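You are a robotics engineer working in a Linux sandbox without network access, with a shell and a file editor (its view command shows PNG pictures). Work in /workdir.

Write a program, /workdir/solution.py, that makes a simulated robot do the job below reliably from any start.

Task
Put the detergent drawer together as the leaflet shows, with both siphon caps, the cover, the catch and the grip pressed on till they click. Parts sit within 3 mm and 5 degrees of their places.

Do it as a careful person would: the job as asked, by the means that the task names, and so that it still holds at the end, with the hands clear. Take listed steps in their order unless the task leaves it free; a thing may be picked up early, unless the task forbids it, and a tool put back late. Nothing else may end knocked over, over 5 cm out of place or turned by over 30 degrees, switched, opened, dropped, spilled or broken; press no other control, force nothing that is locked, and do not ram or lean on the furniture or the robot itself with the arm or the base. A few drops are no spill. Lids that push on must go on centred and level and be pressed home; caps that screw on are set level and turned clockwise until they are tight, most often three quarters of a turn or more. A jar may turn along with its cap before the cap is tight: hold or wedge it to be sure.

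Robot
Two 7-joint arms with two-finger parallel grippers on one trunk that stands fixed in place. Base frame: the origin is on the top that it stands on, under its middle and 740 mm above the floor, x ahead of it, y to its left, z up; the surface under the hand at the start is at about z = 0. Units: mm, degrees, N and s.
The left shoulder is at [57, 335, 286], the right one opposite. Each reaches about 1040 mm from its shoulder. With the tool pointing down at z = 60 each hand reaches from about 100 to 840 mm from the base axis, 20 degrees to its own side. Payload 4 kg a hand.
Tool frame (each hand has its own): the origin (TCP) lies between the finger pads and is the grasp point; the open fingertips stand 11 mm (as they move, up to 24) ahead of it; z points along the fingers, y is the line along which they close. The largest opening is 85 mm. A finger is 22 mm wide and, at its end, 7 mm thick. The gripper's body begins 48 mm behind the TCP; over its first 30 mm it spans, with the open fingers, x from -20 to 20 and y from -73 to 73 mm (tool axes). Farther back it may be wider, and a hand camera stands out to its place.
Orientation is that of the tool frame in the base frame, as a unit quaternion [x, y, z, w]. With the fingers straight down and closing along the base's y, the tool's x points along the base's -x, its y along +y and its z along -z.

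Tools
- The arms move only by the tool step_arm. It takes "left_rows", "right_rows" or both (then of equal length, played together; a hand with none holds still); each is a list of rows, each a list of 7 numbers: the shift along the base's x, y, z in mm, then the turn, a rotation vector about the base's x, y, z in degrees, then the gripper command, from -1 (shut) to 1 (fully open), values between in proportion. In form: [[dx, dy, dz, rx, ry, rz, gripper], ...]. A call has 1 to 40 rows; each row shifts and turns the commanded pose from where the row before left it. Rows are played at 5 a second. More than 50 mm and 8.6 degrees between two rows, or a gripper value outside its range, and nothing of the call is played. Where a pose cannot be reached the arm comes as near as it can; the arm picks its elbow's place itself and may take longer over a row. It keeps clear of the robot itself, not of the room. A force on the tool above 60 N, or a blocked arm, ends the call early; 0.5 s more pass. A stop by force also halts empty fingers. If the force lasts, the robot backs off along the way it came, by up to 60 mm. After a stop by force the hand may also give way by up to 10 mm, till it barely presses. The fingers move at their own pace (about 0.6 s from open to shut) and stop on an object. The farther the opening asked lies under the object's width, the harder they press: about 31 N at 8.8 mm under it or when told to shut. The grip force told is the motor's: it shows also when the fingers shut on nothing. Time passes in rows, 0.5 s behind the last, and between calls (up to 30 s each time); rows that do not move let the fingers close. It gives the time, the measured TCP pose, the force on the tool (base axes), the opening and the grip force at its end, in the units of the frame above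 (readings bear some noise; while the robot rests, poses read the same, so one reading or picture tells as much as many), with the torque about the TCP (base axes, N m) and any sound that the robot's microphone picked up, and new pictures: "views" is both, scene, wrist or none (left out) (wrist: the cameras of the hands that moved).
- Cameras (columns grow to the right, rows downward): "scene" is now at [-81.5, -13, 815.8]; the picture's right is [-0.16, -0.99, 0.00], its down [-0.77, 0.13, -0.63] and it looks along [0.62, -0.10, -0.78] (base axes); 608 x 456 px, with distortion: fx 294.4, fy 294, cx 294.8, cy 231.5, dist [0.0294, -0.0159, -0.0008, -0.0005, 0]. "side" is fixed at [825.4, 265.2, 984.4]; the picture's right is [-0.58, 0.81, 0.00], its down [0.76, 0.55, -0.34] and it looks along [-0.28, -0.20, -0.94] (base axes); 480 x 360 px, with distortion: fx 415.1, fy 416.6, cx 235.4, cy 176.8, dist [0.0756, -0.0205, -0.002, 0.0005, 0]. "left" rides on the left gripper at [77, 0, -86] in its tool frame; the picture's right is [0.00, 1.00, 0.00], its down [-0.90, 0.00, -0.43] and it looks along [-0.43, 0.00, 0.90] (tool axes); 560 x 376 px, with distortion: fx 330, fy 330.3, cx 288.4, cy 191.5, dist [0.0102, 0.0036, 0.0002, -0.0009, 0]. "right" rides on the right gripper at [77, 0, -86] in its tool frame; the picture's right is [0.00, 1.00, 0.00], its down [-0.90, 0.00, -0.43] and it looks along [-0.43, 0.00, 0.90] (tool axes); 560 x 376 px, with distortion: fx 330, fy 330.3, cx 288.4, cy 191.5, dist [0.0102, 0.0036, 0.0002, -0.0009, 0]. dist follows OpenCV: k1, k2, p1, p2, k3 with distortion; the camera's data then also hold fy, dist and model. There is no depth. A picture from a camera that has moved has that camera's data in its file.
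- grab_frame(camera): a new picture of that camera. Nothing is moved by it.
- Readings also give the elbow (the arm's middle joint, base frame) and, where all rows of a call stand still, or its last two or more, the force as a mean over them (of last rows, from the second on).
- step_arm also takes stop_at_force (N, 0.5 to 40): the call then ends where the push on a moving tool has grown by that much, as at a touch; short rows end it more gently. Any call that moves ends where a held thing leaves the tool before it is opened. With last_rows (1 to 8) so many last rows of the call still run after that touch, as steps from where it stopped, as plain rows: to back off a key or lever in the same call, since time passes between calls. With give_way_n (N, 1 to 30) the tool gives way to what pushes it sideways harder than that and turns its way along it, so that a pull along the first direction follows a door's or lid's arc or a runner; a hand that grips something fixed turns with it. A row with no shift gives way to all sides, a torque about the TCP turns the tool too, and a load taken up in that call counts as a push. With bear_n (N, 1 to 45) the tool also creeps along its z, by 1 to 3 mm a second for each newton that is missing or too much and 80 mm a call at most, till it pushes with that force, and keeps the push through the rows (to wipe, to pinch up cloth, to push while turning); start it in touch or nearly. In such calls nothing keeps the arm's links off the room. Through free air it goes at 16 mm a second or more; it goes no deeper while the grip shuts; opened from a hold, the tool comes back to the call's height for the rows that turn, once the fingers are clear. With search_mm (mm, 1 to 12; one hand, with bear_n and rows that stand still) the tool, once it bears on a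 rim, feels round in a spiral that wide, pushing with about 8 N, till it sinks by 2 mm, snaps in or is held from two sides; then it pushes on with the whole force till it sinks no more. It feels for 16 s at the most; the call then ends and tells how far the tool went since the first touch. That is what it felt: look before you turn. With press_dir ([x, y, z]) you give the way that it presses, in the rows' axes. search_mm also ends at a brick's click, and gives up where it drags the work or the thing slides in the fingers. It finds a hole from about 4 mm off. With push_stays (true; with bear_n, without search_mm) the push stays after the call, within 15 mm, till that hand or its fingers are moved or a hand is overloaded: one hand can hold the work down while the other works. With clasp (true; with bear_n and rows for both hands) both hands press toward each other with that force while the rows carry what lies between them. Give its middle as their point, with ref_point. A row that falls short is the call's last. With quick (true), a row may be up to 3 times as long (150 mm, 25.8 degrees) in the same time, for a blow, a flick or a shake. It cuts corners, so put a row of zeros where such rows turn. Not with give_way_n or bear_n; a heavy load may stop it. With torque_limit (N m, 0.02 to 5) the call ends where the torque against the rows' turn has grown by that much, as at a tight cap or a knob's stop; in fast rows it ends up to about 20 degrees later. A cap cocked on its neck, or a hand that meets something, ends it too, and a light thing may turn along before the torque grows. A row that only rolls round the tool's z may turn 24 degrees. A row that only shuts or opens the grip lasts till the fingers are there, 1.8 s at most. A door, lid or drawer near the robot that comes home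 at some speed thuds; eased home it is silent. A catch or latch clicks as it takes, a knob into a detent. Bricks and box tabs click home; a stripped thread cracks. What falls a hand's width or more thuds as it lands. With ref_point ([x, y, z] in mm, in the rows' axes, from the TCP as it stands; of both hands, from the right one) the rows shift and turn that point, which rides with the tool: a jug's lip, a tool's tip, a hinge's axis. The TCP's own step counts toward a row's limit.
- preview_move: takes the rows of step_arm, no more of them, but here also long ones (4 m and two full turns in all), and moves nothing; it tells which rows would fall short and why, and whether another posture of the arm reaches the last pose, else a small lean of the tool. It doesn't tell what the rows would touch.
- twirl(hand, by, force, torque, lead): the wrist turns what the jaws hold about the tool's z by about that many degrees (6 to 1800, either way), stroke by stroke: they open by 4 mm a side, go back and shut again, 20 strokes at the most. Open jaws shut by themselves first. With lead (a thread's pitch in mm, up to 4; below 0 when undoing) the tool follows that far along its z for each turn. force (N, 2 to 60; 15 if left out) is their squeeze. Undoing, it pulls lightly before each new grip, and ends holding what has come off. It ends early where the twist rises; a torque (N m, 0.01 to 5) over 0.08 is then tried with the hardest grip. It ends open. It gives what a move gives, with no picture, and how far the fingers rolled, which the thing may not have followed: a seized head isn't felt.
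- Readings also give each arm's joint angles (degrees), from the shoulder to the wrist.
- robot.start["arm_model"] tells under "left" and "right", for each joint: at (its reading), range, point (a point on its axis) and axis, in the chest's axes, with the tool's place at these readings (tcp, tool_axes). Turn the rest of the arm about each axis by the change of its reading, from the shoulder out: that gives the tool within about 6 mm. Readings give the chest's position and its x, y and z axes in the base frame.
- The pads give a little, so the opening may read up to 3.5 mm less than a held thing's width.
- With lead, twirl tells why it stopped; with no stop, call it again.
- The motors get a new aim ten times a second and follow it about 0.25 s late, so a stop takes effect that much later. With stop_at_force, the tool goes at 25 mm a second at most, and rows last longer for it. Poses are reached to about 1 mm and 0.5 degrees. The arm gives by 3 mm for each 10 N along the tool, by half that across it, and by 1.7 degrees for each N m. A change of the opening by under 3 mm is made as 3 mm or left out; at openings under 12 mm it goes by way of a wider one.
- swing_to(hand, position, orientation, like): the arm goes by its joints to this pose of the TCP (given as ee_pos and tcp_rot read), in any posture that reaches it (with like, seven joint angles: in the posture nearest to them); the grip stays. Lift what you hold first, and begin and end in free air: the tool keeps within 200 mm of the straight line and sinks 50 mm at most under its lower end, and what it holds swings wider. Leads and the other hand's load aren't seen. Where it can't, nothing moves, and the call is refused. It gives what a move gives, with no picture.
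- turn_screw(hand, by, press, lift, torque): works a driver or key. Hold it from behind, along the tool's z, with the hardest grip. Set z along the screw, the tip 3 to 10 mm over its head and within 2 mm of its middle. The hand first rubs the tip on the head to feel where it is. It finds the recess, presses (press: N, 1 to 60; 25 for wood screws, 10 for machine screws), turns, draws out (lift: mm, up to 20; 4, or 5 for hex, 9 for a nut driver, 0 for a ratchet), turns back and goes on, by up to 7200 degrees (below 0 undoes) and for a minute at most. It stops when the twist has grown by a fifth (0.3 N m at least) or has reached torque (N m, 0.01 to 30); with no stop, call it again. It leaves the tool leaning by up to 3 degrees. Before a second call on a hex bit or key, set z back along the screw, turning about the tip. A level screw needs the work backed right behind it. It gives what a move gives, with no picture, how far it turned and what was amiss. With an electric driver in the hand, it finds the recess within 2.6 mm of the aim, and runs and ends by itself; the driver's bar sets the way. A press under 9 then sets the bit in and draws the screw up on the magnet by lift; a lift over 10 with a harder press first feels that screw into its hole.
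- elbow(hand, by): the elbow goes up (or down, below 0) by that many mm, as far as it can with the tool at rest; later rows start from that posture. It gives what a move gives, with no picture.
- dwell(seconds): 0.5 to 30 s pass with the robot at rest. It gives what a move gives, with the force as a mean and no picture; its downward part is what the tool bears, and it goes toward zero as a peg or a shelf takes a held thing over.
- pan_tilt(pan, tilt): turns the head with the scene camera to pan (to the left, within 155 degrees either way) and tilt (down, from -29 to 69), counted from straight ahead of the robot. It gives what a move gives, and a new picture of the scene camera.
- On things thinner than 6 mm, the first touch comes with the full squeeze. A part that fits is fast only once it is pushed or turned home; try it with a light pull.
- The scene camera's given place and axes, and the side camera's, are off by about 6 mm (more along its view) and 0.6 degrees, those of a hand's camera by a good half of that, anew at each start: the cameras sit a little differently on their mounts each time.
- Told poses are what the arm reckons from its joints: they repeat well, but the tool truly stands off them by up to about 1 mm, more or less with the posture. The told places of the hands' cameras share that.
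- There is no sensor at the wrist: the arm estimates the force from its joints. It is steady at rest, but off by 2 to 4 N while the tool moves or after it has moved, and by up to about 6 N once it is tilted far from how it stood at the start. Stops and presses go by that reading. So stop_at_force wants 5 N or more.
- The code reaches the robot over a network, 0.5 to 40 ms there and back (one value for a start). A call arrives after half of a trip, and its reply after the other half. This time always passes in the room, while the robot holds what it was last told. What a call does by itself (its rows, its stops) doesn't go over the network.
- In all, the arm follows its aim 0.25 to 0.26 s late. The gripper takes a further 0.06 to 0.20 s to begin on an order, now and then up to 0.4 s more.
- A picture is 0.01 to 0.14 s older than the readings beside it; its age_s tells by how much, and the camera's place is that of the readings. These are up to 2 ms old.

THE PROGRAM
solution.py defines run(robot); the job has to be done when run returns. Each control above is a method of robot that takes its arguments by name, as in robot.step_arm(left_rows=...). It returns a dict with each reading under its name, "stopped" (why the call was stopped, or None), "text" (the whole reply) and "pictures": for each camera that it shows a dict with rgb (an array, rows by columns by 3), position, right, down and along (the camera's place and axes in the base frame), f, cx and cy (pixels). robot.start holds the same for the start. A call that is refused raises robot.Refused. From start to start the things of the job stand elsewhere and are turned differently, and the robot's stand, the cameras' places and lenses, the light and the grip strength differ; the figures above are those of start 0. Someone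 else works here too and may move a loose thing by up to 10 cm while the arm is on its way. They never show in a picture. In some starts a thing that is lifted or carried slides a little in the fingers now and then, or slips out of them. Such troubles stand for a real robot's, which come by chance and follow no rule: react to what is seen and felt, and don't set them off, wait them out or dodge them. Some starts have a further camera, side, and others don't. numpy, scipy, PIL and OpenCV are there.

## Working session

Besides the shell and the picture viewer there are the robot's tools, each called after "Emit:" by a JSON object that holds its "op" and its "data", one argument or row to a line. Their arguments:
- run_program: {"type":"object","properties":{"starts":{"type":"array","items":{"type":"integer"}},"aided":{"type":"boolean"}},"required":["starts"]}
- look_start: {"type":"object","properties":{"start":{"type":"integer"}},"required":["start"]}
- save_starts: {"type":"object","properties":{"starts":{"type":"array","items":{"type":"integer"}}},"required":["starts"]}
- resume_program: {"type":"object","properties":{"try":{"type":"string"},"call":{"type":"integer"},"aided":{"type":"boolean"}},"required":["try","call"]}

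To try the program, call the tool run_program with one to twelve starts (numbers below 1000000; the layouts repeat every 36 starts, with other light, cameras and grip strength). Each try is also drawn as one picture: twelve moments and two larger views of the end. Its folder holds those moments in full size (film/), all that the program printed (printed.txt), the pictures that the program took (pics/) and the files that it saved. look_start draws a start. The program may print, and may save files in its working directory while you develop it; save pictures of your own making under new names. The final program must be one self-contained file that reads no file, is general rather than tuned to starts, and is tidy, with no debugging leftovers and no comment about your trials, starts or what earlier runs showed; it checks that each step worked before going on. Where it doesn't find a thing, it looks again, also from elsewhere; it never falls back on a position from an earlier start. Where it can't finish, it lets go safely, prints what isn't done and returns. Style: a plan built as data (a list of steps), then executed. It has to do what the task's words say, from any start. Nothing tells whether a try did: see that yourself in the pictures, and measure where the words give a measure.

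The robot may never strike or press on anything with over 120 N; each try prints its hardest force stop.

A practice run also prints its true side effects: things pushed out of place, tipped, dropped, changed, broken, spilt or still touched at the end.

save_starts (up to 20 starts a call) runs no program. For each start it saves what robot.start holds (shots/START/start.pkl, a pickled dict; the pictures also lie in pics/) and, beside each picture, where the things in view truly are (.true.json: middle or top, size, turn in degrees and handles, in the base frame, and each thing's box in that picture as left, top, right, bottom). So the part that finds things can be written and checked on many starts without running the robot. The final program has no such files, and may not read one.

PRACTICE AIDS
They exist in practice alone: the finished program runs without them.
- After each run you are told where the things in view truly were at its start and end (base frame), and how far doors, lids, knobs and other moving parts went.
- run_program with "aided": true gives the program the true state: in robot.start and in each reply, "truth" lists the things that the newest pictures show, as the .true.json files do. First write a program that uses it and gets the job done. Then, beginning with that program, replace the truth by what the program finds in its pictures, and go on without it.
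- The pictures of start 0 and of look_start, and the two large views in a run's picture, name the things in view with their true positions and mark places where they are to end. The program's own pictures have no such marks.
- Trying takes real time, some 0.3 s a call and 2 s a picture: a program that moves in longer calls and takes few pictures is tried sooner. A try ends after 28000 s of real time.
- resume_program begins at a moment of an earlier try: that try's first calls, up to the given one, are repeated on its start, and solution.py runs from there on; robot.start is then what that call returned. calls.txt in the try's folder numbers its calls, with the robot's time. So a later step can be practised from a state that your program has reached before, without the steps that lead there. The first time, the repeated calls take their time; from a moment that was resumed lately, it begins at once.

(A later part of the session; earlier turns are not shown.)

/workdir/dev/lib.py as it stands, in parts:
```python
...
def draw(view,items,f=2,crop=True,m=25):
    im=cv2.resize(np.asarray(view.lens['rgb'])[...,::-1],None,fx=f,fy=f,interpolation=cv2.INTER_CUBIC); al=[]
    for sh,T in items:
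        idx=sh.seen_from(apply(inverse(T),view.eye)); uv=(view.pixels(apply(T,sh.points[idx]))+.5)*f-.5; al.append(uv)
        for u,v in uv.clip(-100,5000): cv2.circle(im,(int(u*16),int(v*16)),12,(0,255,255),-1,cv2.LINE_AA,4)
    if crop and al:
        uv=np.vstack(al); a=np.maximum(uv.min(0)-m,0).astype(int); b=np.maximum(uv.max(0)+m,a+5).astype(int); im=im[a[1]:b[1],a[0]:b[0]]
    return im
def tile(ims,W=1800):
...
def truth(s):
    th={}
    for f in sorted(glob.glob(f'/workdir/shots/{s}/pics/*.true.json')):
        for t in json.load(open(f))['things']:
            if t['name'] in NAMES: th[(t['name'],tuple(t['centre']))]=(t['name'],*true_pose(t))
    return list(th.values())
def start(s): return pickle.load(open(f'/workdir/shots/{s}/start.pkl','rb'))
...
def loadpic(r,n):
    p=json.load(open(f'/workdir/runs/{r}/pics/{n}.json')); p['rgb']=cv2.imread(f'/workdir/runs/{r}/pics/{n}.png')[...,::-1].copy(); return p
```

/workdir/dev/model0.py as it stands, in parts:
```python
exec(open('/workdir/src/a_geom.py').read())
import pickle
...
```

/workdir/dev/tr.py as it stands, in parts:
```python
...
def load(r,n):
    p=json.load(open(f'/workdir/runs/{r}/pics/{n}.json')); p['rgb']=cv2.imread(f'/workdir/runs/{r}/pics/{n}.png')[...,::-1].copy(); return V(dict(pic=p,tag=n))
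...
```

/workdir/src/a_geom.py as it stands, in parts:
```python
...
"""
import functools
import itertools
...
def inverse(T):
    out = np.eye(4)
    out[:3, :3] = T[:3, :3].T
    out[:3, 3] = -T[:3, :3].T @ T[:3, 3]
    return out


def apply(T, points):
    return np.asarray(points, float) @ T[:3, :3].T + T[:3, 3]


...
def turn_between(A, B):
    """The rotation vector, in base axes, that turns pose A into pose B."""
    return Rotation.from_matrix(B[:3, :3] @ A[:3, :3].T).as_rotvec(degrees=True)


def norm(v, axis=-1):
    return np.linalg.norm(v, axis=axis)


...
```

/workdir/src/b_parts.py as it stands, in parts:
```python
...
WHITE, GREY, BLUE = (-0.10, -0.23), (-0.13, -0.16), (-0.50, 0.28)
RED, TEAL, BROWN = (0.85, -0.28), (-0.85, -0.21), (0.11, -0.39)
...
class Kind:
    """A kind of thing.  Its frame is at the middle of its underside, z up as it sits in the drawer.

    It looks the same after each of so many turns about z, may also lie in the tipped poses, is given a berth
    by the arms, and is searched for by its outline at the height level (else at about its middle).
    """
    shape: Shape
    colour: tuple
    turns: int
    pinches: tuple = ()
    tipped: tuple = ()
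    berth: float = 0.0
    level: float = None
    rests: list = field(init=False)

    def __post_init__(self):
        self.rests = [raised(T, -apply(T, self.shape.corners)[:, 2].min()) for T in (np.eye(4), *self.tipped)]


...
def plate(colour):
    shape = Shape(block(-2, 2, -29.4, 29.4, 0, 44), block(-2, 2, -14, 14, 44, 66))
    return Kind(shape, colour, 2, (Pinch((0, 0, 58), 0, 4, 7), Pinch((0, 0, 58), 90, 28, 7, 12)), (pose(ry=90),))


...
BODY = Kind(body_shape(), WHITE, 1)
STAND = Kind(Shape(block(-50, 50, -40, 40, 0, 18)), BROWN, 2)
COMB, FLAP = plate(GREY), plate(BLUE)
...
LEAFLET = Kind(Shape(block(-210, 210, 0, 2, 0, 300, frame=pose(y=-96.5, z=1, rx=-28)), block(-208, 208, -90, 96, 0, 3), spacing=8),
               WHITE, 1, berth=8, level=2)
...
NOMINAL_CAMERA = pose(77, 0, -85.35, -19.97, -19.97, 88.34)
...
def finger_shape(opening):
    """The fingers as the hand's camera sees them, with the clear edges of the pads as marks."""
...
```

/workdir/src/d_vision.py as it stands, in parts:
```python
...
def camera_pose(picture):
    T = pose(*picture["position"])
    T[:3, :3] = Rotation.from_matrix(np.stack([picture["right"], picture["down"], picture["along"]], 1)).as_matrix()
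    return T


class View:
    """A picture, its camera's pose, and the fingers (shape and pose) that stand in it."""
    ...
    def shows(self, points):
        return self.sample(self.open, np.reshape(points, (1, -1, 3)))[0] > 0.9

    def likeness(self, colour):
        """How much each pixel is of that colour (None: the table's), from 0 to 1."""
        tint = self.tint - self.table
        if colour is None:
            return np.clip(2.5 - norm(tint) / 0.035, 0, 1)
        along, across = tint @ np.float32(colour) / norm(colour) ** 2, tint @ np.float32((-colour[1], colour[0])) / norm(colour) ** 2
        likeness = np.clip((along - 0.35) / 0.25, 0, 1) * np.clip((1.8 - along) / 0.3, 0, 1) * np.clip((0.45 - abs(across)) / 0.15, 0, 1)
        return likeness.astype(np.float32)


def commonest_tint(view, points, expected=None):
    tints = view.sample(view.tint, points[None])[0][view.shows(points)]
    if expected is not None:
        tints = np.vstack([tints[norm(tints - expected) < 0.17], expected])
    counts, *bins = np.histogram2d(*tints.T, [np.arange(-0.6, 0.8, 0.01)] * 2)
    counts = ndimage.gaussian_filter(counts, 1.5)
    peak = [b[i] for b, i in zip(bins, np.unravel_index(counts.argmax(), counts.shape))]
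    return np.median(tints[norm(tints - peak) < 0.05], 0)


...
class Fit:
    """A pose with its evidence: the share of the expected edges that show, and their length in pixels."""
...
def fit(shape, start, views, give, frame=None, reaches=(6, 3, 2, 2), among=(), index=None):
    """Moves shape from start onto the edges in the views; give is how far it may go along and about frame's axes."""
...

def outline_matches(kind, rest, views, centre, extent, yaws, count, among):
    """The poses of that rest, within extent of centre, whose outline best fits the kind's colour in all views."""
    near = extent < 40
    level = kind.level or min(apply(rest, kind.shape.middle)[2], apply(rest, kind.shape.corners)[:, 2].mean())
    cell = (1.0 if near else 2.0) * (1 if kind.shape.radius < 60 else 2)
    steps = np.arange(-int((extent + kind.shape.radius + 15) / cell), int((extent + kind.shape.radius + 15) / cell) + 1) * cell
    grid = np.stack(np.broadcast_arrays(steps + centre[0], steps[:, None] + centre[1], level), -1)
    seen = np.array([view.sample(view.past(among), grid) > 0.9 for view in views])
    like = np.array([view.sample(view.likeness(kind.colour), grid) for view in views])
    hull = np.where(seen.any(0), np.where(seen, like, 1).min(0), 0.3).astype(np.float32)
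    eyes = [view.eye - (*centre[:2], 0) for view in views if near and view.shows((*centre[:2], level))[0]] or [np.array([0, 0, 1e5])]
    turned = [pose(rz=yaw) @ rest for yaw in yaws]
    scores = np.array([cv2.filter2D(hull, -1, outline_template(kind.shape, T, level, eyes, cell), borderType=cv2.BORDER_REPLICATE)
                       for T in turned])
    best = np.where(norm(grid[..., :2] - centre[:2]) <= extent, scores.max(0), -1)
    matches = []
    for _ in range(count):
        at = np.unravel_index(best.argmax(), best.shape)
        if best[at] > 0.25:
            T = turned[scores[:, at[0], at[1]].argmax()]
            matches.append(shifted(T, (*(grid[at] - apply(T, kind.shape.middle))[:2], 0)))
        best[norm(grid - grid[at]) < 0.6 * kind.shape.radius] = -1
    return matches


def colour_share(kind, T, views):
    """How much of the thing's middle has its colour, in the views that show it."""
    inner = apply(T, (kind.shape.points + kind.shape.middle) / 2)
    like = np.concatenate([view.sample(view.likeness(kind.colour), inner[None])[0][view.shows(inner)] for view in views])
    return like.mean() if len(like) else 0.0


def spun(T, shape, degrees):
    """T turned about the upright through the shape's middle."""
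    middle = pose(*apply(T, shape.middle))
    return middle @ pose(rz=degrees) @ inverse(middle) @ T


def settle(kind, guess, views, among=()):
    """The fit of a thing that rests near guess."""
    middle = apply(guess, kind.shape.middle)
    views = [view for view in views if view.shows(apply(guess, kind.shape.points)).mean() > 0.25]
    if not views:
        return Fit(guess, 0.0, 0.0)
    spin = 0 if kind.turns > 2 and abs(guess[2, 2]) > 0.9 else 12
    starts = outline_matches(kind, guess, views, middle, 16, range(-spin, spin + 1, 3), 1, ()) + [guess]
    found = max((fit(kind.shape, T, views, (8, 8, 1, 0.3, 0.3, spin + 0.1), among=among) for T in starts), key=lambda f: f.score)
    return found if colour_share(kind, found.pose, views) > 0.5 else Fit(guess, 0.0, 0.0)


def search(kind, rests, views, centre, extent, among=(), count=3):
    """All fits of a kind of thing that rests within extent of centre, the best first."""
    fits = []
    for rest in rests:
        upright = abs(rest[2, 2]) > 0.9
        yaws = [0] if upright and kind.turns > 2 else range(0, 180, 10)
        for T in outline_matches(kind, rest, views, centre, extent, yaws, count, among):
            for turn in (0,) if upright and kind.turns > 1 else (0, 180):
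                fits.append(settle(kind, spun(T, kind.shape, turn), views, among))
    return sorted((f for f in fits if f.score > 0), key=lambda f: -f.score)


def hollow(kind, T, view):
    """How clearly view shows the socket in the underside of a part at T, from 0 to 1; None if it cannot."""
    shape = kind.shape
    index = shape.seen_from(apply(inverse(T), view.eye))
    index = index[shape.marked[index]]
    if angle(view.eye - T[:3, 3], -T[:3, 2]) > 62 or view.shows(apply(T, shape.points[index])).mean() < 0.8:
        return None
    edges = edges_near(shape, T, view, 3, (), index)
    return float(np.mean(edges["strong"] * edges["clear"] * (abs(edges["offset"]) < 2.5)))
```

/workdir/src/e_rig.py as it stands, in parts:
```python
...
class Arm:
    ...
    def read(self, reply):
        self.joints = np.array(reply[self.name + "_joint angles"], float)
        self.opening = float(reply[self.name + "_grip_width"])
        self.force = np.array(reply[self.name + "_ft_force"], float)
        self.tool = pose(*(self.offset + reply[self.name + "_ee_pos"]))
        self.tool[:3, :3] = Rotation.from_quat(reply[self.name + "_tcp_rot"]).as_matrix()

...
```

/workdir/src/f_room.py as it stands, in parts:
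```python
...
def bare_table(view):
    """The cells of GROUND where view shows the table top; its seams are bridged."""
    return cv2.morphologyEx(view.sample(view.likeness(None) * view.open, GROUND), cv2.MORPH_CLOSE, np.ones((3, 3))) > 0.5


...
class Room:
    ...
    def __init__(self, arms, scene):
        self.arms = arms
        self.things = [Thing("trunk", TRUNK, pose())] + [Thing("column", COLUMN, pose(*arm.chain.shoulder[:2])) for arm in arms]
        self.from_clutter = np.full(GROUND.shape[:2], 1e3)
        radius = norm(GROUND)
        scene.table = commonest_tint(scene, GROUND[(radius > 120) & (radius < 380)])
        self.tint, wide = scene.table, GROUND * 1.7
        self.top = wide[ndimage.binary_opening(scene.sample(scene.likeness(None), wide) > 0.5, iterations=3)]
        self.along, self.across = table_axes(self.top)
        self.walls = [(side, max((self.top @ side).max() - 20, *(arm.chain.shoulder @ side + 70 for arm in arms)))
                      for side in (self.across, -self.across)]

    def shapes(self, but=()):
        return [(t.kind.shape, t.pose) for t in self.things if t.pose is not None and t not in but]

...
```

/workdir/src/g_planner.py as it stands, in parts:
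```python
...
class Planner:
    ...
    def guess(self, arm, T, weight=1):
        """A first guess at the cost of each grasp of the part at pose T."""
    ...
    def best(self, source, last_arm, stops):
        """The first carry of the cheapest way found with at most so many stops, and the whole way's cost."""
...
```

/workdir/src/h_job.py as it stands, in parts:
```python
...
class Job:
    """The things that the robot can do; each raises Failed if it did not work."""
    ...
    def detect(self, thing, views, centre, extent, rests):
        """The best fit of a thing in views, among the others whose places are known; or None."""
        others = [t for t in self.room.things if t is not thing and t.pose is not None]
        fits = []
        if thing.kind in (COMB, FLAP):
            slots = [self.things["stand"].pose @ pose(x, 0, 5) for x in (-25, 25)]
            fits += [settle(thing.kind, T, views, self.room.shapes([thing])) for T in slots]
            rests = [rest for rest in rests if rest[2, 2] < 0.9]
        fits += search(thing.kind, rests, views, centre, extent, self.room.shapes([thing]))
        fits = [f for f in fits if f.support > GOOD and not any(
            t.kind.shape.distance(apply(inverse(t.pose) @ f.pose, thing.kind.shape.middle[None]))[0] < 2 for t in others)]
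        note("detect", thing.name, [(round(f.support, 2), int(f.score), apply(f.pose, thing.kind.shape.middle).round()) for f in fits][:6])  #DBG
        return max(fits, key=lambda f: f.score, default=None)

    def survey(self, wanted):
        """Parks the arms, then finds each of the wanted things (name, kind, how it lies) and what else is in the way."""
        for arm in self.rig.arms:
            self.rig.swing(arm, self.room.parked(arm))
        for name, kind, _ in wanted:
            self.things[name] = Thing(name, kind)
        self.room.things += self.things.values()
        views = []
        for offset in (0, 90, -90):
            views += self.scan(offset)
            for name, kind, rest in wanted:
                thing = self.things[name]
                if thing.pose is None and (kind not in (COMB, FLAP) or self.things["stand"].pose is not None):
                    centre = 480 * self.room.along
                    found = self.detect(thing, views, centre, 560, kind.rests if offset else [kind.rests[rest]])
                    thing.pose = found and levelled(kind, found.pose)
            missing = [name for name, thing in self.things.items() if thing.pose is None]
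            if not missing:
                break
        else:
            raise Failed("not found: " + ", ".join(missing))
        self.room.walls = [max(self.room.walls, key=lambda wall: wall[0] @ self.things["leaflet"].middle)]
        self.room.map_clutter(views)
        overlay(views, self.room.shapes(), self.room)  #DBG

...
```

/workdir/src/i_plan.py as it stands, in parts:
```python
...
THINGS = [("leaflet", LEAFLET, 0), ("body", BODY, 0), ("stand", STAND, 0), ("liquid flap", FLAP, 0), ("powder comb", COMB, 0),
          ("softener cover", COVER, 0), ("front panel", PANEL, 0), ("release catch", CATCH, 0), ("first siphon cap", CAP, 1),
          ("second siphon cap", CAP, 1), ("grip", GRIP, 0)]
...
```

View /workdir/pics/a.png

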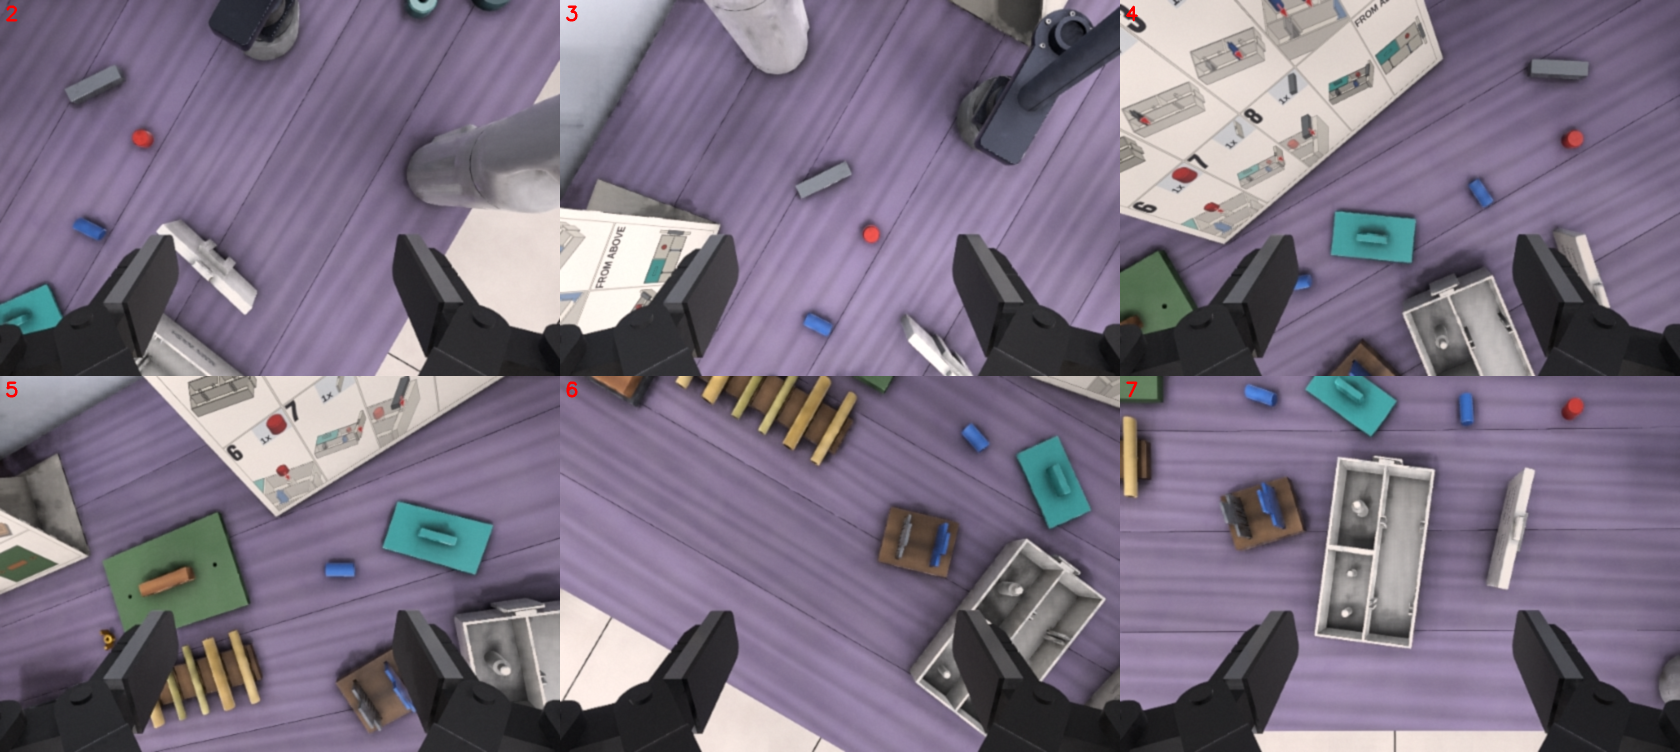

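```bash
cd /workdir; python - <<'E'
import re
s=open('src/b_parts.py').read()
s=s.replace("    colour: tuple\n","    colours: tuple\n")
s=s.replace("Kind(shape, colour, 2,","Kind(shape, [colour], 2,")
s=s.replace("0, 18)), BROWN, 2)","0, 18)), [BROWN, BLUE, GREY], 2)")
s=re.sub(r"(?<=[ )]) ?\b(WHITE|GREY|BLUE|RED|TEAL), (\d+)",lambda m:f" [{m[1]}], {m[2]}" if m[0][0]==' ' else f"[{m[1]}], {m[2]}",s)
s=s.replace("    colours: tuple\n","    colours: list\n")
open('src/b_parts.py','w').write(s)
s=open('src/d_vision.py').read()
i=s.index("    def likeness(self"); j=s.index("def commonest_tint")
s=s[:i]+'''    def likeness(self, colours):
        """How much each pixel is of one of these colours, from 0 to 1."""
        tint, likeness = self.tint - self.table, np.zeros_like(self.open)
        for red, blue in colours:
            along, across = (tint @ np.float32(axis) / (red * red + blue * blue) for axis in ((red, blue), (-blue, red)))
            likeness = np.maximum(likeness, np.minimum(np.minimum(along - 0.35, 1.8 - along) / 0.25, (0.45 - abs(across)) / 0.15))
        return np.minimum(likeness, 1)

    def bare(self):
        """How much each pixel is of the table's colour, from 0 to 1."""
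        return np.clip(2.5 - norm(self.tint - self.table) / 0.035, 0, 1).astype(np.float32)


'''+s[j:]
s=s.replace("view.likeness(kind.colour)","view.likeness(kind.colours)")
s=s.replace("def outline_matches(kind, rest, views, centre, extent, yaws, count, among):","def outline_matches(kind, rest, views, centre, extent, yaws, count=1, among=(), bounds=()):")
s=s.replace('''    matches = []
    for _ in range(count):''','''    for side, offset in bounds:
        best[grid @ side > offset - 25] = -1
    matches = []
    for _ in range(count):''')
i=s.index("def settle("); j=s.index("def hollow(")
s=s[:i]+'''def settle(kind, guess, views, among=()):
    """The fit of a thing that rests near guess."""
    shape = kind.shape
    views = [view for view in views if view.shows(apply(guess, shape.points)).mean() > 0.25]
    if not views:
        return Fit(guess, 0.0, 0.0)
    spin = 0 if kind.turns > 2 and abs(guess[2, 2]) > 0.9 else 12
    starts = outline_matches(kind, guess, views, apply(guess, shape.middle), 16, range(-spin, spin + 1, 3)) + [guess]
    found = max((fit(shape, T, views, (8, 8, 1, 0.3, 0.3, spin + 0.1), among=among) for T in starts), key=lambda f: f.score)
    if len(views) > 1:
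        each = [fit(shape, found.pose, [view], (2, 2, 1, 0.3, 0.3, 0.5), reaches=(3, 2), among=among) for view in views]
        length = sum(f.length for f in each)
        found = Fit(found.pose, sum(f.support * f.length for f in each) / max(length, 1), length)
    return found if colour_share(kind, found.pose, views) > 0.5 else Fit(guess, 0.0, 0.0)


def search(kind, rests, views, centre, extent, among, bounds):
    """All fits of a kind of thing that rests within extent of centre."""
    fits = []
    for rest in rests:
        upright = abs(rest[2, 2]) > 0.9
        yaws = [0] if upright and kind.turns > 2 else range(0, 180, 10)
        for T in outline_matches(kind, rest, views, centre, extent, yaws, 4, among, bounds):
            for turn in (0,) if upright and kind.turns > 1 else (0, 180):
                fits.append(settle(kind, spun(T, kind.shape, turn), views, among))
    return fits


def fit_against_table(shape, start, views):
    """Fits only the outline that a large thing has against the table, whatever is printed on it."""
    outlines = [copy.copy(view) for view in views]
    for view in outlines:
        view.image = np.dstack([cv2.GaussianBlur(cv2.medianBlur(view.bare(), 5), (0, 0), 1) * 100] * 3)
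    return fit(shape, start, outlines, (40, 40, 1, 0.3, 0.3, 10), reaches=(40, 20, 10, 5)).pose


'''+s[j:]
open('src/d_vision.py','w').write(s)
s=open('src/a_geom.py').read(); s=s.replace("import functools","import copy\nimport functools"); open('src/a_geom.py','w').write(s)
s=open('src/f_room.py').read()
s=s.replace("view.likeness(None)","view.bare()").replace("scene.likeness(None)","scene.bare()")
s=s.replace('''        self.walls = [(side, max((self.top @ side).max() - 20, *(arm.chain.shoulder @ side + 70 for arm in arms)))
                      for side in (self.across, -self.across)]
''','''        self.edges = [(side, (self.top @ side).max()) for side in (self.across, -self.across)]
        self.walls = [(side, max(offset - 20, *(arm.chain.shoulder @ side + 70 for arm in arms))) for side, offset in self.edges]
''')
open('src/f_room.py','w').write(s)
s=open('src/h_job.py').read()
s=s.replace("fits += search(thing.kind, rests, views, centre, extent, self.room.shapes([thing]))","fits += search(thing.kind, rests, views, centre, extent, self.room.shapes([thing]), self.room.edges)")
s=s.replace('''        self.room.walls = [max(self.room.walls, key=lambda wall: wall[0] @ self.things["leaflet"].middle)]
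''','''        leaflet = self.things["leaflet"]
        leaflet.pose = fit_against_table(LEAFLET.shape, leaflet.pose, views)
        self.room.walls = [max(self.room.walls, key=lambda wall: wall[0] @ leaflet.middle)]
''')
s=s.replace("for f in fits][:6])  #DBG","for f in sorted(fits, key=lambda f: -f.score)][:3])  #DBG")
open('src/h_job.py','w').write(s)
E
grep -n "Kind(" src/b_parts.py | cut -c1-60,100-220
cat >> dev/lib.py <<'E'
def note(*a): print(*a)
def record(*a): pass
def overlay(*a): pass
def trace(*a): pass
def rundir(r): return glob.glob(f'/workdir/runs/{int(r):03d}_*')[0]
def runview(r,n):
    d=pickle.load(open(f'{rundir(r)}/v{n:03d}.pkl','rb')); v=View(d['pic'],d['mounting'],(finger_shape(d['opening']),camera_pose(d['pic'])@inverse(NOMINAL_CAMERA))); v.table=d['table']; v.d=d; return v
class R: pass
def runjob(r):
    o=R(); d=rundir(r); s=int(d.split('start')[1]); o.start=start(s%36); o.start['pictures']={c:loadpic(d.split('/')[-1],'000_'+c) for c in('left','right','scene')}; return Job(o),s
E
cat > dev/t8.py <<'E'
exec(open('/workdir/dev/lib.py').read())
for r in sys.argv[1].split(','):
    job,s=runjob(r); job.rig.swing=lambda *a:None; vs=[runview(r,n) for n in range(2,8)]; job.scan=lambda o:vs if o==0 else []
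    t=time.time()
    try: job.survey(THINGS)
    except Failed as e: print(e)
    print(time.time()-t)
    for t in job.things.values():
        if t.pose is None: continue
        T=min([q[2] for q in truth(s%36) if q[1] is t.kind],key=lambda T:norm(apply(T,t.kind.shape.middle)-t.middle)); print(t.name,(t.middle-apply(T,t.kind.shape.middle)).round(1),turn_between(T,t.pose).round(),end='; ')
    cv2.imwrite('/workdir/pics/a.png',tile([draw(v,job.room.shapes(),1,False) for v in vs]+[np.dstack([(job.room.from_clutter*4).clip(0,255).astype('u1').T[::-1,::-1]]*3)],1680))
E
python dev/t8.py 9
```

```text
70:    return Kind(shape, [colour], 2, (Pinch((0, 0, 58), 0,)), (pose(ry=90),))
77:BODY = Kind(body_shape(), [WHITE], 1)
78:STAND = Kind(Shape(block(-50, 50, -40, 40, 0, 18)), [BROW
80:CAP = Kind(Shape(rod(0, 0, 9, 0, 39, 1), marks=socket(rod
82:COVER = Kind(Shape(block(-59.4, 59.4, -32, 32, 4.5, 7.5),(-22, 22, -5, 5, 7.5, 26, 2)), [TEAL], 2,
84:CATCH = Kind(Shape(rod(0, 0, 12, 0, 20, 1.5), marks=socke
86:PANEL = Kind(Shape(block(-7, 7, -78, 78, 0, 70, 2), block, 12, 26, 0, 50),
89:GRIP = Kind(Shape(block(-10, 10, -40, 40, 0, 16), marks=s1))), [GREY], 2,
91:LEAFLET = Kind(Shape(block(-210, 210, 0, 2, 0, 300, frame8, 208, -90, 96, 0, 3), spacing=8),
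93:TRUNK = Kind(Shape(rod(0, 0, 52, 0, 70), block(-95, 95, -8, 170, 720),
95:COLUMN = Kind(Shape(rod(0, 0, 50, 0, 340), spacing=99), [
calibrated left 0.9598319958430708 [ 77.1    1.73 -94.6 ]
calibrated right 0.976284881036176 [ 79.71  -2.18 -90.3 ]
detect leaflet [(0.69, 211, array([ 534., -330.,  133.]))]
detect body [(0.86, 2158, array([513., 132.,  24.]))]
detect stand [(0.77, 378, array([677.,  78.,   7.]))]
detect liquid flap [(0.88, 184, array([655.,  71.,  35.]))]
detect powder comb [(0.85, 179, array([703.,  85.,  34.]))]
detect softener cover [(0.92, 830, array([552., -94.,  11.]))]
detect front panel [(0.79, 46, array([487., 406.,  40.])), (0.77, 45, array([428., 406.,  40.])), (0.77, 44, array([548., 406.,  40.]))]
detect release catch [(0.86, 104, array([232., -70.,   7.]))]
detect first siphon cap [(0.95, 198, array([384., -70.,   6.])), (0.95, 197, array([384., -70.,   6.])), (0.95, 197, array([384., -70.,   6.]))]
detect second siphon cap [(0.91, 177, array([682., -93.,   7.])), (0.91, 177, array([682., -93.,   7.])), (0.93, 152, array([682., -93.,   7.]))]
detect grip [(0.85, 265, array([ 199., -167.,    6.])), (0.85, 265, array([ 197., -166.,    7.])), (0.8, 229, array([ 203., -170.,    7.]))]
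24.924372673034668
leaflet [-4.9  1.1 -0.5] [ 0. -0. -0.]; body [-1.8 -1.6 -2.4] [0. 0. 0.]; stand [-2.5 -2.3 -2.1] [   0.    0. -180.]; liquid flap [-0.8 -1.6 -3. ] [  -0.   -0. -179.]; powder comb [-1.1 -1.9 -3.8] [  -0.   -0. -179.]; softener cover [-0.8 -1.4 -2.2] [-0.  0. -0.]; front panel [158.3 295.8   0.1] [  0.  -0. -77.]; release catch [-1.1 -0.9 -2.7] [  -0.    0. -118.]; first siphon cap [-1.2  0.1 -3.5] [ -0.   0. 180.]; second siphon cap [-0.2 -1.1 -2.3] [   0.   -0. -179.]; grip [-0.1 -0.4 -1.6] [  -0.   -0. -180.]; 
```

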